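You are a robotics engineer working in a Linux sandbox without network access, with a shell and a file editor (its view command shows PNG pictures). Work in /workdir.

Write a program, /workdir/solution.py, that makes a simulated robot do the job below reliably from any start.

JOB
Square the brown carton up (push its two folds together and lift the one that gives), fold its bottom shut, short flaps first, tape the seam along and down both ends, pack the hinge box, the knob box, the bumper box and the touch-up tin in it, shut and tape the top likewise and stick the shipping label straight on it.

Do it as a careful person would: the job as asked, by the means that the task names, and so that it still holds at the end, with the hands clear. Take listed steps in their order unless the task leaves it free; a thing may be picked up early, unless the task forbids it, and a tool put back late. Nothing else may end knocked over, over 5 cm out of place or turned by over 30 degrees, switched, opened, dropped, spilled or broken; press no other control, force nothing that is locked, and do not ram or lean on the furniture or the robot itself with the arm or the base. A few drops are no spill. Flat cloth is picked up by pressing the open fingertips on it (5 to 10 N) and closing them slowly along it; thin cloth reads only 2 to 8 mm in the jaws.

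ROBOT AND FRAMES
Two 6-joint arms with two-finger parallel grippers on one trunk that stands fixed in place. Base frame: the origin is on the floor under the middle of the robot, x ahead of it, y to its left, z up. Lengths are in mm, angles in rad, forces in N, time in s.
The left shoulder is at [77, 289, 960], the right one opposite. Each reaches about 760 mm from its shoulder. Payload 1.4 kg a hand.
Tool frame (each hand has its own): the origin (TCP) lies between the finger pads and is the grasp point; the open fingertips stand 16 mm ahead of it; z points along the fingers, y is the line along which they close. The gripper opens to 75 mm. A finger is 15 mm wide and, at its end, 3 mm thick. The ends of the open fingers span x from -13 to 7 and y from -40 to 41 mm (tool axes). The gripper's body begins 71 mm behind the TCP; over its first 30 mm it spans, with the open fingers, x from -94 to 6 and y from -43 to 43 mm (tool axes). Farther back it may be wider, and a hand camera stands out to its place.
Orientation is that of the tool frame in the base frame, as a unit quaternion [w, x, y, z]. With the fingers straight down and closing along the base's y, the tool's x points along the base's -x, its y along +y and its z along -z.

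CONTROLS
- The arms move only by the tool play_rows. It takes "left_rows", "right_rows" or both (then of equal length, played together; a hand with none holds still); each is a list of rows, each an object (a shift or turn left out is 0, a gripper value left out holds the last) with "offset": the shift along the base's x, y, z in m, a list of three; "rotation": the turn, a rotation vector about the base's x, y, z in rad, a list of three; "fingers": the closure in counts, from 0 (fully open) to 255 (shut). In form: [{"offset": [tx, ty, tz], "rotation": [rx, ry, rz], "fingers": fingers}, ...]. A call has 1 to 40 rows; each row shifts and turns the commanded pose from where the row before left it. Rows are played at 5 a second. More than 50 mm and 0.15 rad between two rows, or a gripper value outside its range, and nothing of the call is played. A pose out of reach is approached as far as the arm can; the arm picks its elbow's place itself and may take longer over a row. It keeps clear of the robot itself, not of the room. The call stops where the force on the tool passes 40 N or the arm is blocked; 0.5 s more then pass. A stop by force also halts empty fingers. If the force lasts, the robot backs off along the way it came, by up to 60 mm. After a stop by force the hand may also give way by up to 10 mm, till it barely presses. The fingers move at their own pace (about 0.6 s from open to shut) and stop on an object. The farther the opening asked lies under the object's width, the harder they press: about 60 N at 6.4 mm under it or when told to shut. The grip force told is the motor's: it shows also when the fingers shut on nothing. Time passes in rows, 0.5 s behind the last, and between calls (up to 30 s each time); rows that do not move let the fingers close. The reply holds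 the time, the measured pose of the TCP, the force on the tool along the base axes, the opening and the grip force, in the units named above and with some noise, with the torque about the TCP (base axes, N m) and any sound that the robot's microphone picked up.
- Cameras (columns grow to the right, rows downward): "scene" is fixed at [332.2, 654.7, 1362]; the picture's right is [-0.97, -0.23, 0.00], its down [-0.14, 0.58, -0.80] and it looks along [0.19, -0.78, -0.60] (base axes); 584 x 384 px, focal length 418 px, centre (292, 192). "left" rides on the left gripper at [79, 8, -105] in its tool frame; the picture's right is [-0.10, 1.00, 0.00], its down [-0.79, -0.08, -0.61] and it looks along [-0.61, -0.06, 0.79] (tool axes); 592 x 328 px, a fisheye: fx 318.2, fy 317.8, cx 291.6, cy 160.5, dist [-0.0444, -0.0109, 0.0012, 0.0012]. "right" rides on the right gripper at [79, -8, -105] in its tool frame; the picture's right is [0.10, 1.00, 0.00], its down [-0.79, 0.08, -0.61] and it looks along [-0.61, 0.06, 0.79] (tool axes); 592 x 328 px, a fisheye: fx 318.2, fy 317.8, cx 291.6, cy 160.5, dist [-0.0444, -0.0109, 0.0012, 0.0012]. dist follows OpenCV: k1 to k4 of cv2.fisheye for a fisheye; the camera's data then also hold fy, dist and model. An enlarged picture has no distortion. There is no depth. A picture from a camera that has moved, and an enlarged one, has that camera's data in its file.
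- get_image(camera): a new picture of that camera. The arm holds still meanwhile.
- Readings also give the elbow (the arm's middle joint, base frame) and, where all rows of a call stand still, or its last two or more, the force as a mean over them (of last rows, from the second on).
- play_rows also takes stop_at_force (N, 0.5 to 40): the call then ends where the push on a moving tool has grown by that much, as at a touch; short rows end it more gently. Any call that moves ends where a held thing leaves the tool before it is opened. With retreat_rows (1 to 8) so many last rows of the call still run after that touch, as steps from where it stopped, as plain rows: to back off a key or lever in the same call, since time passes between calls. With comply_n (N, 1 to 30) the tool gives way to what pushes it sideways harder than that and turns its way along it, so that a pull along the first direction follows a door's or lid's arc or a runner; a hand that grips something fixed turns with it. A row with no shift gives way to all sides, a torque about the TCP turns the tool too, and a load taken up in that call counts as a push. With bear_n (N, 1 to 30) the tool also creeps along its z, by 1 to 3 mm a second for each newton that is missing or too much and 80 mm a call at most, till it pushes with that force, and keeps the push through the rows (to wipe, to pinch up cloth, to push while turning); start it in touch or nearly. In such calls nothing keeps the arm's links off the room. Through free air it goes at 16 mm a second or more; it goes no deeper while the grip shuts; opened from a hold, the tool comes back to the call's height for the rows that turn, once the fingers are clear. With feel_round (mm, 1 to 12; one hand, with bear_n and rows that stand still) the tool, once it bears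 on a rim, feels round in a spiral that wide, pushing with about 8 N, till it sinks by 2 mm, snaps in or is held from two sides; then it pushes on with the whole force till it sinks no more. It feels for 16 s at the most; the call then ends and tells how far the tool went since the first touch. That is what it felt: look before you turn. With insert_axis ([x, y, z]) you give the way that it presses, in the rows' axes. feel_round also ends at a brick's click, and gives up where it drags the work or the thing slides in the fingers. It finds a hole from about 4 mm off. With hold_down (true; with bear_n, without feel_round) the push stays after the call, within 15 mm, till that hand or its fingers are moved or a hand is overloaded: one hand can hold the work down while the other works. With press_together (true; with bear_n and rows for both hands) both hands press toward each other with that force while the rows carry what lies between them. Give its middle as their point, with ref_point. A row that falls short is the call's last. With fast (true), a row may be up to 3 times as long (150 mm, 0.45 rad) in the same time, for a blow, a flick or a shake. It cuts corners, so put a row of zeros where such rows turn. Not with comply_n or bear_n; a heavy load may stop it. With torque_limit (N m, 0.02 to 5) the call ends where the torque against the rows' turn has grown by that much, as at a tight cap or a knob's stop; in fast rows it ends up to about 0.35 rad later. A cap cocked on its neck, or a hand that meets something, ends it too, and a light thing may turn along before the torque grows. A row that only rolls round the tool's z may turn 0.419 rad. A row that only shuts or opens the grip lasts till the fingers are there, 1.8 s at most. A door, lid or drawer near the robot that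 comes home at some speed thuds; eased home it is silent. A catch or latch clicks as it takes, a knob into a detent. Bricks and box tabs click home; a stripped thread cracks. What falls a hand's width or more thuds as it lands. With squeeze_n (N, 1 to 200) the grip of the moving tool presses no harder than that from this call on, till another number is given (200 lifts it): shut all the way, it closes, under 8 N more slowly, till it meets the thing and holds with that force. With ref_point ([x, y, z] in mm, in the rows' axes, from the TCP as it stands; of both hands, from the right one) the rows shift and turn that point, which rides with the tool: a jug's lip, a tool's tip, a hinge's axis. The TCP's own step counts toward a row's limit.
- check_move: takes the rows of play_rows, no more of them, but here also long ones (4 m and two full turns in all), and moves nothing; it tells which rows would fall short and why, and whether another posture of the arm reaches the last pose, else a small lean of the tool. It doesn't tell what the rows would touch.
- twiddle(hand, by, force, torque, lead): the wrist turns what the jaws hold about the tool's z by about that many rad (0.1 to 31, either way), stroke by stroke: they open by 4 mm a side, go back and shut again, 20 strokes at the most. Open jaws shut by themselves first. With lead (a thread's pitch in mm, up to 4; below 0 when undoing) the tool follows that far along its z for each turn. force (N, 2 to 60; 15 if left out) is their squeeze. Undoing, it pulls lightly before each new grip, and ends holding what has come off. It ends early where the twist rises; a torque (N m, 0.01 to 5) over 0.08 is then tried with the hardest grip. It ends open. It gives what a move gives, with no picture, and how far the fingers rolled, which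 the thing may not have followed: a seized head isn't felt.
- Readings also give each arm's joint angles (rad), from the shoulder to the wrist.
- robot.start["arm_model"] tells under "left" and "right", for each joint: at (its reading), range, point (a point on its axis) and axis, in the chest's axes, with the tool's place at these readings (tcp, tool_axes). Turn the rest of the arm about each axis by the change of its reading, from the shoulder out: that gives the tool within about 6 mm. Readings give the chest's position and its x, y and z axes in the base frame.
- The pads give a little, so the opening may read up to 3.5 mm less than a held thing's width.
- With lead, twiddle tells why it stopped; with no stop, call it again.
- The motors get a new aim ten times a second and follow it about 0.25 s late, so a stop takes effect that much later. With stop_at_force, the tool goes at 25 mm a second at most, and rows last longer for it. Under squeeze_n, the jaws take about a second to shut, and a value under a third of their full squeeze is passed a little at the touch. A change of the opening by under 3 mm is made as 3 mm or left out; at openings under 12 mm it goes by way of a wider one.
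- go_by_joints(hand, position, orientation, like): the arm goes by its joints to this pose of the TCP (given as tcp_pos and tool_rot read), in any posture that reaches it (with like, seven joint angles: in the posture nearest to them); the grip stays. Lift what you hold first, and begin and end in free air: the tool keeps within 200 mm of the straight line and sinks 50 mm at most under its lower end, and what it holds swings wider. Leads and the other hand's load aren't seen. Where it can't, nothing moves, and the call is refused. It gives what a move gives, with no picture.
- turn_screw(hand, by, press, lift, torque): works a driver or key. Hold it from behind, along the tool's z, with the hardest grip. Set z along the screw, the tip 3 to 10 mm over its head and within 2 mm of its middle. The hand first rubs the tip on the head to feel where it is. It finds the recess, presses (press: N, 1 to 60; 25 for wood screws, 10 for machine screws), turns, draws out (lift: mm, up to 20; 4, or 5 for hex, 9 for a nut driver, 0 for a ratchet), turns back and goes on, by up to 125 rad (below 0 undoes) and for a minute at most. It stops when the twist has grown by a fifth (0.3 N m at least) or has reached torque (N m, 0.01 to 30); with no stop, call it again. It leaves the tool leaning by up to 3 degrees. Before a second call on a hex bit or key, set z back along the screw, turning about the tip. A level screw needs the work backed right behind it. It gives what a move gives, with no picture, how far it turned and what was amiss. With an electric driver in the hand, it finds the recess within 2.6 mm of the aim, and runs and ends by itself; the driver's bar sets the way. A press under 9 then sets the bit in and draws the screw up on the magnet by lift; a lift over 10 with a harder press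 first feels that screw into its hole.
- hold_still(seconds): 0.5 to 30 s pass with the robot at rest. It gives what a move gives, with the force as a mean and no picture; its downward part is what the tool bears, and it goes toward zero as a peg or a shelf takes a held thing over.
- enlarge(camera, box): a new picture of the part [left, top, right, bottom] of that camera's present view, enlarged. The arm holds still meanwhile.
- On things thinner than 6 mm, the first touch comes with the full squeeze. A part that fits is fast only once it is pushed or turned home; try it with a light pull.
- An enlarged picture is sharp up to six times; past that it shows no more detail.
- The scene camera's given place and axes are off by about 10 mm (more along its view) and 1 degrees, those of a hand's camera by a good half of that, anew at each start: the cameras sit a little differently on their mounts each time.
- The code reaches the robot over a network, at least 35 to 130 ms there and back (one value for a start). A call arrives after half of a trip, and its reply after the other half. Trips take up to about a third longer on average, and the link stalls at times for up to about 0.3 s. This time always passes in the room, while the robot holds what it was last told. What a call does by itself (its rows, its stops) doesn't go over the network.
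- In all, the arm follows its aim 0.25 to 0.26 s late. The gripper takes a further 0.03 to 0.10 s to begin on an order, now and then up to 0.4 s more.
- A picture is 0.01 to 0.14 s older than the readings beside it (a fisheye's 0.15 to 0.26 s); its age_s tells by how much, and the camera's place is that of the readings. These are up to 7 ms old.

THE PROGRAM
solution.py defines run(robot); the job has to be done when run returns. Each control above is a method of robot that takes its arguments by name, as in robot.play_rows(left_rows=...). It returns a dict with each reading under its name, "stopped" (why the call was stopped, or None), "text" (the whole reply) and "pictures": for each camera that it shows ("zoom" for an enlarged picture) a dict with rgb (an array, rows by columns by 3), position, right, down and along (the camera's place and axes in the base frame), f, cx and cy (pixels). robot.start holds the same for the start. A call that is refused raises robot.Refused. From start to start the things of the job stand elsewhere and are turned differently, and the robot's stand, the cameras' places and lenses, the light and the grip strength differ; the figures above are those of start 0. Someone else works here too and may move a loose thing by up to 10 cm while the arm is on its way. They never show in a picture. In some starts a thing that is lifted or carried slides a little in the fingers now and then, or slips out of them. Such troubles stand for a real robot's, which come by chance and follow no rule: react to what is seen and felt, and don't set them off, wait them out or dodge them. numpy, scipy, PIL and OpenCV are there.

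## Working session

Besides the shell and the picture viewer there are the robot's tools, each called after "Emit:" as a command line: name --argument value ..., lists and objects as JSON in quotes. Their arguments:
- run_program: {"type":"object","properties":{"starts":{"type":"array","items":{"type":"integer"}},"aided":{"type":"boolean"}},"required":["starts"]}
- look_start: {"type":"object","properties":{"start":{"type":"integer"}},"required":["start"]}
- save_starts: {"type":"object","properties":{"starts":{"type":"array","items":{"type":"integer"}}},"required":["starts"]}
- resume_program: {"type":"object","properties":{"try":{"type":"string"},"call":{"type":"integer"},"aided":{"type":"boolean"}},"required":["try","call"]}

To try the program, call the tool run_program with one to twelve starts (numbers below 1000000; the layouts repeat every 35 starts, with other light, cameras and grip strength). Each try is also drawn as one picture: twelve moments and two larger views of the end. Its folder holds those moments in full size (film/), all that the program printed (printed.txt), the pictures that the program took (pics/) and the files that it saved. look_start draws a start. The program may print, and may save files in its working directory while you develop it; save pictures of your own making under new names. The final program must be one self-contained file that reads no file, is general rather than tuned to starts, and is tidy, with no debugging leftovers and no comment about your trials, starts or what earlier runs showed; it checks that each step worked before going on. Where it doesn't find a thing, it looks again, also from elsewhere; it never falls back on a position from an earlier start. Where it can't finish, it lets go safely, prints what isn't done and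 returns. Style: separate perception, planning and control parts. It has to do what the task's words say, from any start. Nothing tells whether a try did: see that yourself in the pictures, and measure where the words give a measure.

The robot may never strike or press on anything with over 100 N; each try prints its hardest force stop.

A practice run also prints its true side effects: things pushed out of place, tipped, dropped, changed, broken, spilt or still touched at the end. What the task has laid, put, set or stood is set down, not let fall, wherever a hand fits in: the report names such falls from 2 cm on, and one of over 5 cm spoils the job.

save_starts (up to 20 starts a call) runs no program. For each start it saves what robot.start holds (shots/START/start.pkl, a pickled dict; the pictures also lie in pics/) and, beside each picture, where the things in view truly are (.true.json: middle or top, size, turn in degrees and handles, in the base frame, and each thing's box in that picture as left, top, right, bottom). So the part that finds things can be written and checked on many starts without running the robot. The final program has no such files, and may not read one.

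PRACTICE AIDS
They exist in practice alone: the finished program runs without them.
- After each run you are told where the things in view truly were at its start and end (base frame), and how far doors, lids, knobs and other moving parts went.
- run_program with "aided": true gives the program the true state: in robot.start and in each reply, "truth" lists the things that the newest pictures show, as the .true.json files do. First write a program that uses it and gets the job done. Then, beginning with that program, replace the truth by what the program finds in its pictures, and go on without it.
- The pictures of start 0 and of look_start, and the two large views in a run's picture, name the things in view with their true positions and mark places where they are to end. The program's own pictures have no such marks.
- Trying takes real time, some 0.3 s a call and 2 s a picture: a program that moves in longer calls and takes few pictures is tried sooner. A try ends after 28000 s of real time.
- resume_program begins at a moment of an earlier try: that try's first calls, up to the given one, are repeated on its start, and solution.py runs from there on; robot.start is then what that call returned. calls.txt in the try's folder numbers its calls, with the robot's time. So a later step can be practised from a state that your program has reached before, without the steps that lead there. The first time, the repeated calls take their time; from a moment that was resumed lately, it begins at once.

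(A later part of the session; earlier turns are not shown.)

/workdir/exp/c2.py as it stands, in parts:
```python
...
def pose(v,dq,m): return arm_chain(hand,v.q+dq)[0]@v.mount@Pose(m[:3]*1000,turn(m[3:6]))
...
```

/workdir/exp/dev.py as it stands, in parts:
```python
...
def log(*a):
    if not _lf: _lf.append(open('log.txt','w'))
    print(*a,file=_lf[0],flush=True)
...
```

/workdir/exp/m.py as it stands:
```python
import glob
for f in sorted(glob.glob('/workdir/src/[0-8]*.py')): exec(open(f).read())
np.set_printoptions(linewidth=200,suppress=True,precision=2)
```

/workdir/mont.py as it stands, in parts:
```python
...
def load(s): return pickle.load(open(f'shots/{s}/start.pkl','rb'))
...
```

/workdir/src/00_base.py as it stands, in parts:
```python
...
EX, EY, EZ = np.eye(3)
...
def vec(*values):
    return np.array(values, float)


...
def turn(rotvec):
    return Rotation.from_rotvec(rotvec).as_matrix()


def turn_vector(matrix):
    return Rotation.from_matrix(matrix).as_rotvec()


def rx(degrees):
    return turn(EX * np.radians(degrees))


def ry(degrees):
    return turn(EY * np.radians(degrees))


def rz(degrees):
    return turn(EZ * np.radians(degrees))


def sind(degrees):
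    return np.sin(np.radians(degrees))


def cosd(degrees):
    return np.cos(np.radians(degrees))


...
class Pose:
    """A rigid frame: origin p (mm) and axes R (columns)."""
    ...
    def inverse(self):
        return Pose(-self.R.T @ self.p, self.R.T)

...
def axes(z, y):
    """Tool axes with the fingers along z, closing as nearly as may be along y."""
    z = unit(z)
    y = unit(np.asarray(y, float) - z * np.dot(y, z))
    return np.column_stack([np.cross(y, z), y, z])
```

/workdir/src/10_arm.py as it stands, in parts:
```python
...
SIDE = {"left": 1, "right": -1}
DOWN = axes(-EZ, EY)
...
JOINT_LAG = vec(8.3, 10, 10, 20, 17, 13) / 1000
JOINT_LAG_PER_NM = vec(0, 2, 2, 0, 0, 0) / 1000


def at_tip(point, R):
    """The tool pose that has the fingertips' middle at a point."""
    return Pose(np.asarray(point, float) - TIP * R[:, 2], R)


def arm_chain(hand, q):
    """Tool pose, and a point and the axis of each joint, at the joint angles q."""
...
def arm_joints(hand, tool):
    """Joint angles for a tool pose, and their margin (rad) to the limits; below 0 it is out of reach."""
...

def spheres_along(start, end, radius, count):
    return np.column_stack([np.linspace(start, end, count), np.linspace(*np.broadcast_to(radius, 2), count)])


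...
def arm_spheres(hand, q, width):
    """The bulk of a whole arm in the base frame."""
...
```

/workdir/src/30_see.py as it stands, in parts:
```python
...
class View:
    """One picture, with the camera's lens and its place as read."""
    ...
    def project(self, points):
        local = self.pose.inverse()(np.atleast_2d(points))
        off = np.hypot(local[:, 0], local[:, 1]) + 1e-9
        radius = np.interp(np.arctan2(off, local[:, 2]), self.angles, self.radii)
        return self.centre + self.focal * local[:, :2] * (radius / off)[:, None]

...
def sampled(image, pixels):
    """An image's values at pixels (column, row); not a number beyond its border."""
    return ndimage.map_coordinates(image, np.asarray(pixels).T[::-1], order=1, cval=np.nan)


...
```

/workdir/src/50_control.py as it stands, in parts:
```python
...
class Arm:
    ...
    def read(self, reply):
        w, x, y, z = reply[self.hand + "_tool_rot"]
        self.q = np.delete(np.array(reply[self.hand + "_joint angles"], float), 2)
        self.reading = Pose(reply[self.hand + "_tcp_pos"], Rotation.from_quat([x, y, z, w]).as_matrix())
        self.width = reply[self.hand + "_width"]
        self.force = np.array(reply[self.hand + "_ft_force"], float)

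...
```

View /workdir/v/a.png

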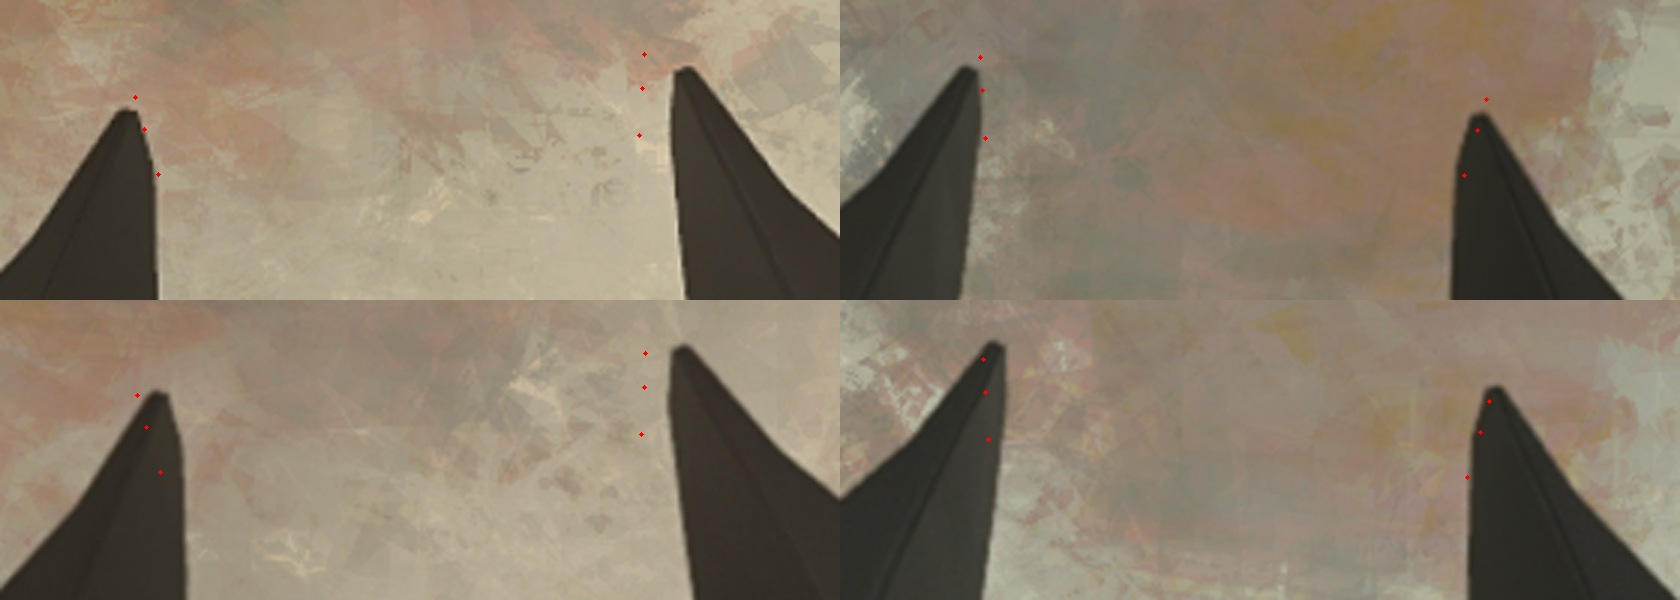

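```bash
cd /workdir
python3 - <<'E'
s=open('src/10_arm.py').read()
s=s.replace('''JOINT_LAG_PER_NM = vec(0, 2, 2, 0, 0, 0) / 1000
''','''JOINT_LAG_PER_NM = vec(0, 2, 2, 0, 0, 0) / 1000
GEAR_GIVE = vec(2.5, 0.8, 1.3, 5, 7, 6) / 1000
GEAR_PLAY = vec(1.2, 0, 0, 1.2, 1.2, 0.5) / 1000
FINGER_CORNERS = np.array([(6.5, -39.3, 15.5), (6.5, 39.3, 15.5)])
''')
s=s.replace('''def spheres_along''','''def camera_mount(hand):
    """The hand camera's place in the tool frame, as designed."""
    return Pose(R=rz(5.7 * SIDE[hand])) @ Pose((79.4, 0, -105.1), axes((-0.612, 0, 0.791), (-0.791, 0, -0.612)))


class Build:
    """How one arm differs from its design: its joints' zeros, its seat and its camera's mount."""

    USUAL = np.r_[0, 0.011, -0.005, np.zeros(7), -0.02, np.zeros(7)]
    SPREAD = np.r_[[0.015] * 3, [0.035] * 3, 7, 4, 4, 0.006, 0.008, 0.003, [5] * 3, [0.012] * 3]

    def __init__(self, hand, errors=USUAL):
        self.hand, self.errors = hand, errors
        foot = vec(60, 300 * SIDE[hand], 960)
        self.seat = Pose(foot + errors[6:9], turn(errors[9:12])) @ Pose(-foot)
        self.mount = camera_mount(hand) @ Pose(errors[12:15], turn(errors[15:18]))

    def twist(self, torques):
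        """How far the joints stand from their readings while they bear these torques."""
        return self.errors[:6] + GEAR_GIVE * torques + GEAR_PLAY * np.tanh(torques / 0.03)

    def tool(self, q, torques):
        return self.seat @ arm_chain(self.hand, q + self.twist(torques))[0]

    def joints(self, tool):
        return arm_joints(self.hand, self.seat.inverse() @ tool)


def spheres_along''')
open('src/10_arm.py','w').write(s)
E
cat > exp/c6.py <<'E'
exec(open('/workdir/exp/m.py').read())
import pickle,json,glob,sys
h=sys.argv[1]; s=SIDE[h]; rng=np.random.default_rng(0)
L=pickle.load(open('/workdir/runs/011_start9/log.pkl','rb'))
ms=[]
for e in L[1:]:
    if 'pics' in e:
        w,x,y,z=e['r2'][h+'_tool_rot']; m=Pose(e['r2'][h+'_tcp_pos'],Rotation.from_quat([x,y,z,w]).as_matrix()).inverse()@View(e['pics'][h],h).pose; d=camera_mount(h).inverse()@m; ms.append(np.r_[d.p,1000*turn_vector(d.R)])
print('mount check',np.mean(ms,0),np.std(ms,0))
fm=cv2.dilate((np.percentile([e['pics'][h]['rgb'][...,1] for e in L[1:] if 'pics' in e],80,axis=0)<100).astype(np.uint8),np.ones((25,25))).astype(float)
v=View(L[2]['pics'][h],h)
Cs=[]
for k in range(0,35,3):
    c=[t for t in json.load(open(f'/workdir/shots/{k}/pics/000_scene.true.json'))['things']+json.load(open(f'/workdir/shots/{k}/pics/000_left.true.json'))['things'] if t['name']=='brown carton back wall'][0]
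    F=Pose(vec(*c['pivot'][:2],745),rz(np.degrees(np.arctan2(-c['axis'][1],-c['axis'][0]))))
    P=np.array([(x,y,0) for x in (-136,136) for y in np.linspace(10,400,14)]+[(x,y,0) for y in (0,410) for x in np.linspace(-125,125,10)]); Cs.append((F(P),np.array([EY]*28+[EX]*20)@F.R.T))
Bs=[Build(h,Build.USUAL+Build.SPREAD*e*.01) for e in np.vstack([np.zeros(18),np.eye(18)])]; Z=np.zeros(6)
cand=[]
while len(cand)<500:
    q=rng.uniform([-.5,-.6,.7,-.3,.35,-1.9],[1.3,1.4,2.6,1.4,2.6,1.9]); S=arm_spheres(h,q,75); t=arm_chain(h,q)[0]
    if (S[:,2]-S[:,3]).min()<850 or (S[:,0]+S[:,3]).max()>590 or (s*S[:,1]-S[:,3]).min()<(-200 if s<0 else -20) or (S[:-13,0]-S[:-13,3]).min()<170 or s*t.p[1]>(400 if s<0 else 520): continue
    if abs(arm_joints(h,t)[0]-q).max()>1e-3: continue
    cams=[b.tool(q,Z)@b.mount for b in Bs]; v.pose=cams[0]; I=[]; ns=[]
    for P,E in Cs:
        ok=sampled(fm,v.project(P))<.5; d=P[ok]-v.pose.p; n=np.cross(d,E[ok]); n/=np.linalg.norm(n,axis=1)[:,None]; loc=v.pose.inverse()(P[ok])
        J=np.array([((c(loc)-P[ok])*n).sum(1)*100 for c in cams[1:]]).T.reshape(-1,18); N=J[:,:6]*.001/Build.SPREAD[:6]
        I.append(J.T@np.linalg.solve(np.eye(len(J))*1.0+N@N.T,J)); ns.append(ok.sum())
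    if np.mean(ns)>14: cand.append((q,np.array(I),np.mean(ns)))
W=np.zeros((18,18)); n=0
while n<100:
    t=at_tip(rng.uniform([280,-60 if s>0 else -400,745],[600,400 if s>0 else 150,930]),rx(-s*rng.uniform(0,70))@ry(rng.uniform(-35,10))@rz(rng.uniform(-90,90))@DOWN); q,m=arm_joints(h,t)
    if m>.1: p=np.array([b.tool(q,Z)((0,0,16)) for b in Bs]); J=(p[1:]-p[0])*100; W+=J@J.T/100; n+=1
u=[]
for b in Bs: v.pose=b.mount; u.append(v.project(FINGER_CORNERS).ravel())
J=(np.array(u[1:])-u[0])*100; I=np.tile(np.eye(18)+J@J.T,(len(Cs),1,1)); ch=[]
for k in range(9):
    sc=[np.einsum('cij,ji->c',np.linalg.inv(I+c[1]),W).mean() for c in cand]; c=cand[np.argmin(sc)]; I=I+c[1]; ch.append(c[0]); print(h,k,np.sqrt(min(sc)).round(2),c[0],c[2].round(),arm_chain(h,c[0])[0].p.round())
E
export OMP_NUM_THREADS=1; time (python3 exp/c6.py right > /tmp/r.txt & python3 exp/c6.py left; wait; cat /tmp/r.txt)
```

```text
mount check [ 0.52 -0.2   0.13 -0.41  1.04 -1.23] [0.17 0.42 0.36 0.74 0.71 0.68]
mount check [ 0.56 -0.35 -0.9  -0.28 -1.47  1.28] [0.53 0.41 0.36 0.88 0.86 0.77]Traceback (most recent call last):
  File "/workdir/exp/c6.py", line 14, in <module>
    c=[t for t in json.load(open(f'/workdir/shots/{k}/pics/000_scene.true.json'))['things']+json.load(open(f'/workdir/shots/{k}/pics/000_left.true.json'))['things'] if t['name']=='brown carton back wall'][0]
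      ~~~~~~~~~~~~~~~~~~~~~~~~~~~~~~~~~~~~~~~~~~~~~~~~~~~~~~~~~~~~~~~~~~~~~~~~~~~~~~~~~~~~~~~~~~~~~~~~~~~~~~~~~~~~~~~~~~~~~~~~~~~~~~~~~~~~~~~~~~~~~~~~~~~~~~~~~~~~~~~~~~~~~~~~~~~~~~~~~~~~~~~~~~~~~~~~~~~~~~^^^
IndexError: list index out of range
Traceback (most recent call last):
  File "/workdir/exp/c6.py", line 14, in <module>
    c=[t for t in json.load(open(f'/workdir/shots/{k}/pics/000_scene.true.json'))['things']+json.load(open(f'/workdir/shots/{k}/pics/000_left.true.json'))['things'] if t['name']=='brown carton back wall'][0]
      ~~~~~~~~~~~~~~~~~~~~~~~~~~~~~~~~~~~~~~~~~~~~~~~~~~~~~~~~~~~~~~~~~~~~~~~~~~~~~~~~~~~~~~~~~~~~~~~~~~~~~~~~~~~~~~~~~~~~~~~~~~~~~~~~~~~~~~~~~~~~~~~~~~~~~~~~~~~~~~~~~~~~~~~~~~~~~~~~~~~~~~~~~~~~~~~~~~~~~~^^^
IndexError: list index out of range

real	0m0.741s
user	0m1.161s
sys	0m0.287s
```

```bash
cd /workdir && cat >> exp/m.py <<'E'
import json,pickle,sys
def truths(k): return {t['name']:t for f in glob.glob(f'/workdir/shots/{k}/pics/*.true.json') for t in json.load(open(f))['things']}
E
python3 - <<'E'
s=open('exp/c6.py').read()
a=s.index("    c=[t for"); b=s.index("    P=np.array([(x,y,0)")
s=s[:a]+"    c=truths(k)['brown carton']; F=Pose(vec(*c['centre'][:2],745),rz(c['yaw']+90))@Pose((0,-290,0))\n"+s[b:]
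open('exp/c6.py','w').write(s)
E
export OMP_NUM_THREADS=1; time (python3 exp/c6.py right > /tmp/r.txt & python3 exp/c6.py left; wait; cat /tmp/r.txt)
```

```text
mount check [ 0.52 -0.2   0.13 -0.41  1.04 -1.23] [0.17 0.42 0.36 0.74 0.71 0.68]
mount check [ 0.56 -0.35 -0.9  -0.28 -1.47  1.28] [0.53 0.41 0.36 0.88 0.86 0.77]Traceback (most recent call last):
  File "/workdir/exp/c6.py", line 14, in <module>
    c=truths(k)['brown carton']; F=Pose(vec(*c['centre'][:2],745),rz(c['yaw']+90))@Pose((0,-290,0))
      ~~~~~~~~~^^^^^^^^^^^^^^^^
KeyError: 'brown carton'
Traceback (most recent call last):
  File "/workdir/exp/c6.py", line 14, in <module>
    c=truths(k)['brown carton']; F=Pose(vec(*c['centre'][:2],745),rz(c['yaw']+90))@Pose((0,-290,0))
      ~~~~~~~~~^^^^^^^^^^^^^^^^
KeyError: 'brown carton'

real	0m0.802s
user	0m1.266s
sys	0m0.240s
```

```bash
cd /workdir && cat >> exp/m.py <<'E'
def flat_truth(T):
    t=T.get('brown carton inside') 
    if t: return np.r_[vec(*t['top'][:2])+45*vec(-sind(t['yaw']),cosd(t['yaw'])),t['yaw']]
    t=T['brown carton left wall']; yaw=np.degrees(np.arctan2(-t['axis'][1],-t['axis'][0]))-90
    return np.r_[vec(*t['centre'][:2])+35*vec(cosd(yaw),sind(yaw)),yaw]
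E
sed -i "s/c=truths(k)\['brown carton'\]; F=Pose(vec(\*c\['centre'\]\[:2\],745),rz(c\['yaw'\]+90))/c=flat_truth(truths(k)); F=Pose(vec(*c[:2],745),rz(c[2]+90))/" exp/c6.py
export OMP_NUM_THREADS=1; time (python3 exp/c6.py right > /tmp/r.txt & python3 exp/c6.py left; wait; cat /tmp/r.txt)
```

```text
mount check [ 0.52 -0.2   0.13 -0.41  1.04 -1.23] [0.17 0.42 0.36 0.74 0.71 0.68]
left 0 4.81 [-0.16  0.32  1.7   1.14  1.34 -1.42] 32.0 [392. 357. 912.]
left 1 2.91 [ 0.6  -0.22  2.32  0.59  2.11 -0.25] 28.0 [325. 233. 937.]
left 2 2.0 [-0.47  0.4   2.34  0.97  0.55  1.07] 33.0 [301. 240. 905.]
left 3 1.58 [ 0.47  0.46  1.67  1.36  2.2  -1.28] 23.0 [388. 281. 949.]
left 4 1.33 [ 0.35 -0.03  1.05  1.14  1.19  1.76] 30.0 [ 372.   77. 1292.]
left 5 1.19 [ 0.33  0.17  2.08  0.23  1.17 -1.85] 20.0 [480. 130. 928.]
left 6 1.08 [-0.36  0.01  1.32  1.27  1.83 -1.03] 28.0 [ 354.  495. 1138.]
left 7 0.99 [-0.32  0.71  1.41  1.21  0.6  -1.81] 31.0 [479. 318. 882.]
left 8 0.93 [0.6  0.34 1.73 1.25 1.26 0.25] 27.0 [246.  98. 925.]
mount check [ 0.56 -0.35 -0.9  -0.28 -1.47  1.28] [0.53 0.41 0.36 0.88 0.86 0.77]
right 0 4.13 [ 0.12  0.32  1.92  0.57  0.86 -1.27] 40.0 [ 443. -176.  888.]
right 1 2.77 [ 0.8   0.5   1.77  0.78  2.04 -1.66] 26.0 [419. -96. 880.]
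right 2 2.0 [-0.16 -0.13  2.57  0.03  0.38  1.82] 40.0 [ 342. -172. 1006.]
right 3 1.55 [ 0.58 -0.11  1.57  0.72  2.22 -0.9 ] 33.0 [ 435. -206. 1180.]
right 4 1.31 [-0.35  0.34  2.4   1.16  0.47  0.67] 41.0 [ 254. -201.  939.]
right 5 1.14 [-0.32  0.71  1.41  1.21  0.6  -1.81] 47.0 [ 479. -318.  882.]
right 6 1.03 [0.46 1.12 0.93 1.39 0.45 1.79] 27.0 [416.  65. 911.]
right 7 0.96 [0.12 0.25 0.88 0.91 0.93 1.88] 27.0 [ 489. -112. 1307.]
right 8 0.89 [0.78 0.45 1.67 1.12 1.83 0.46] 33.0 [298. -97. 887.]
real	0m10.426s
user	0m19.176s
sys	0m0.322s
```

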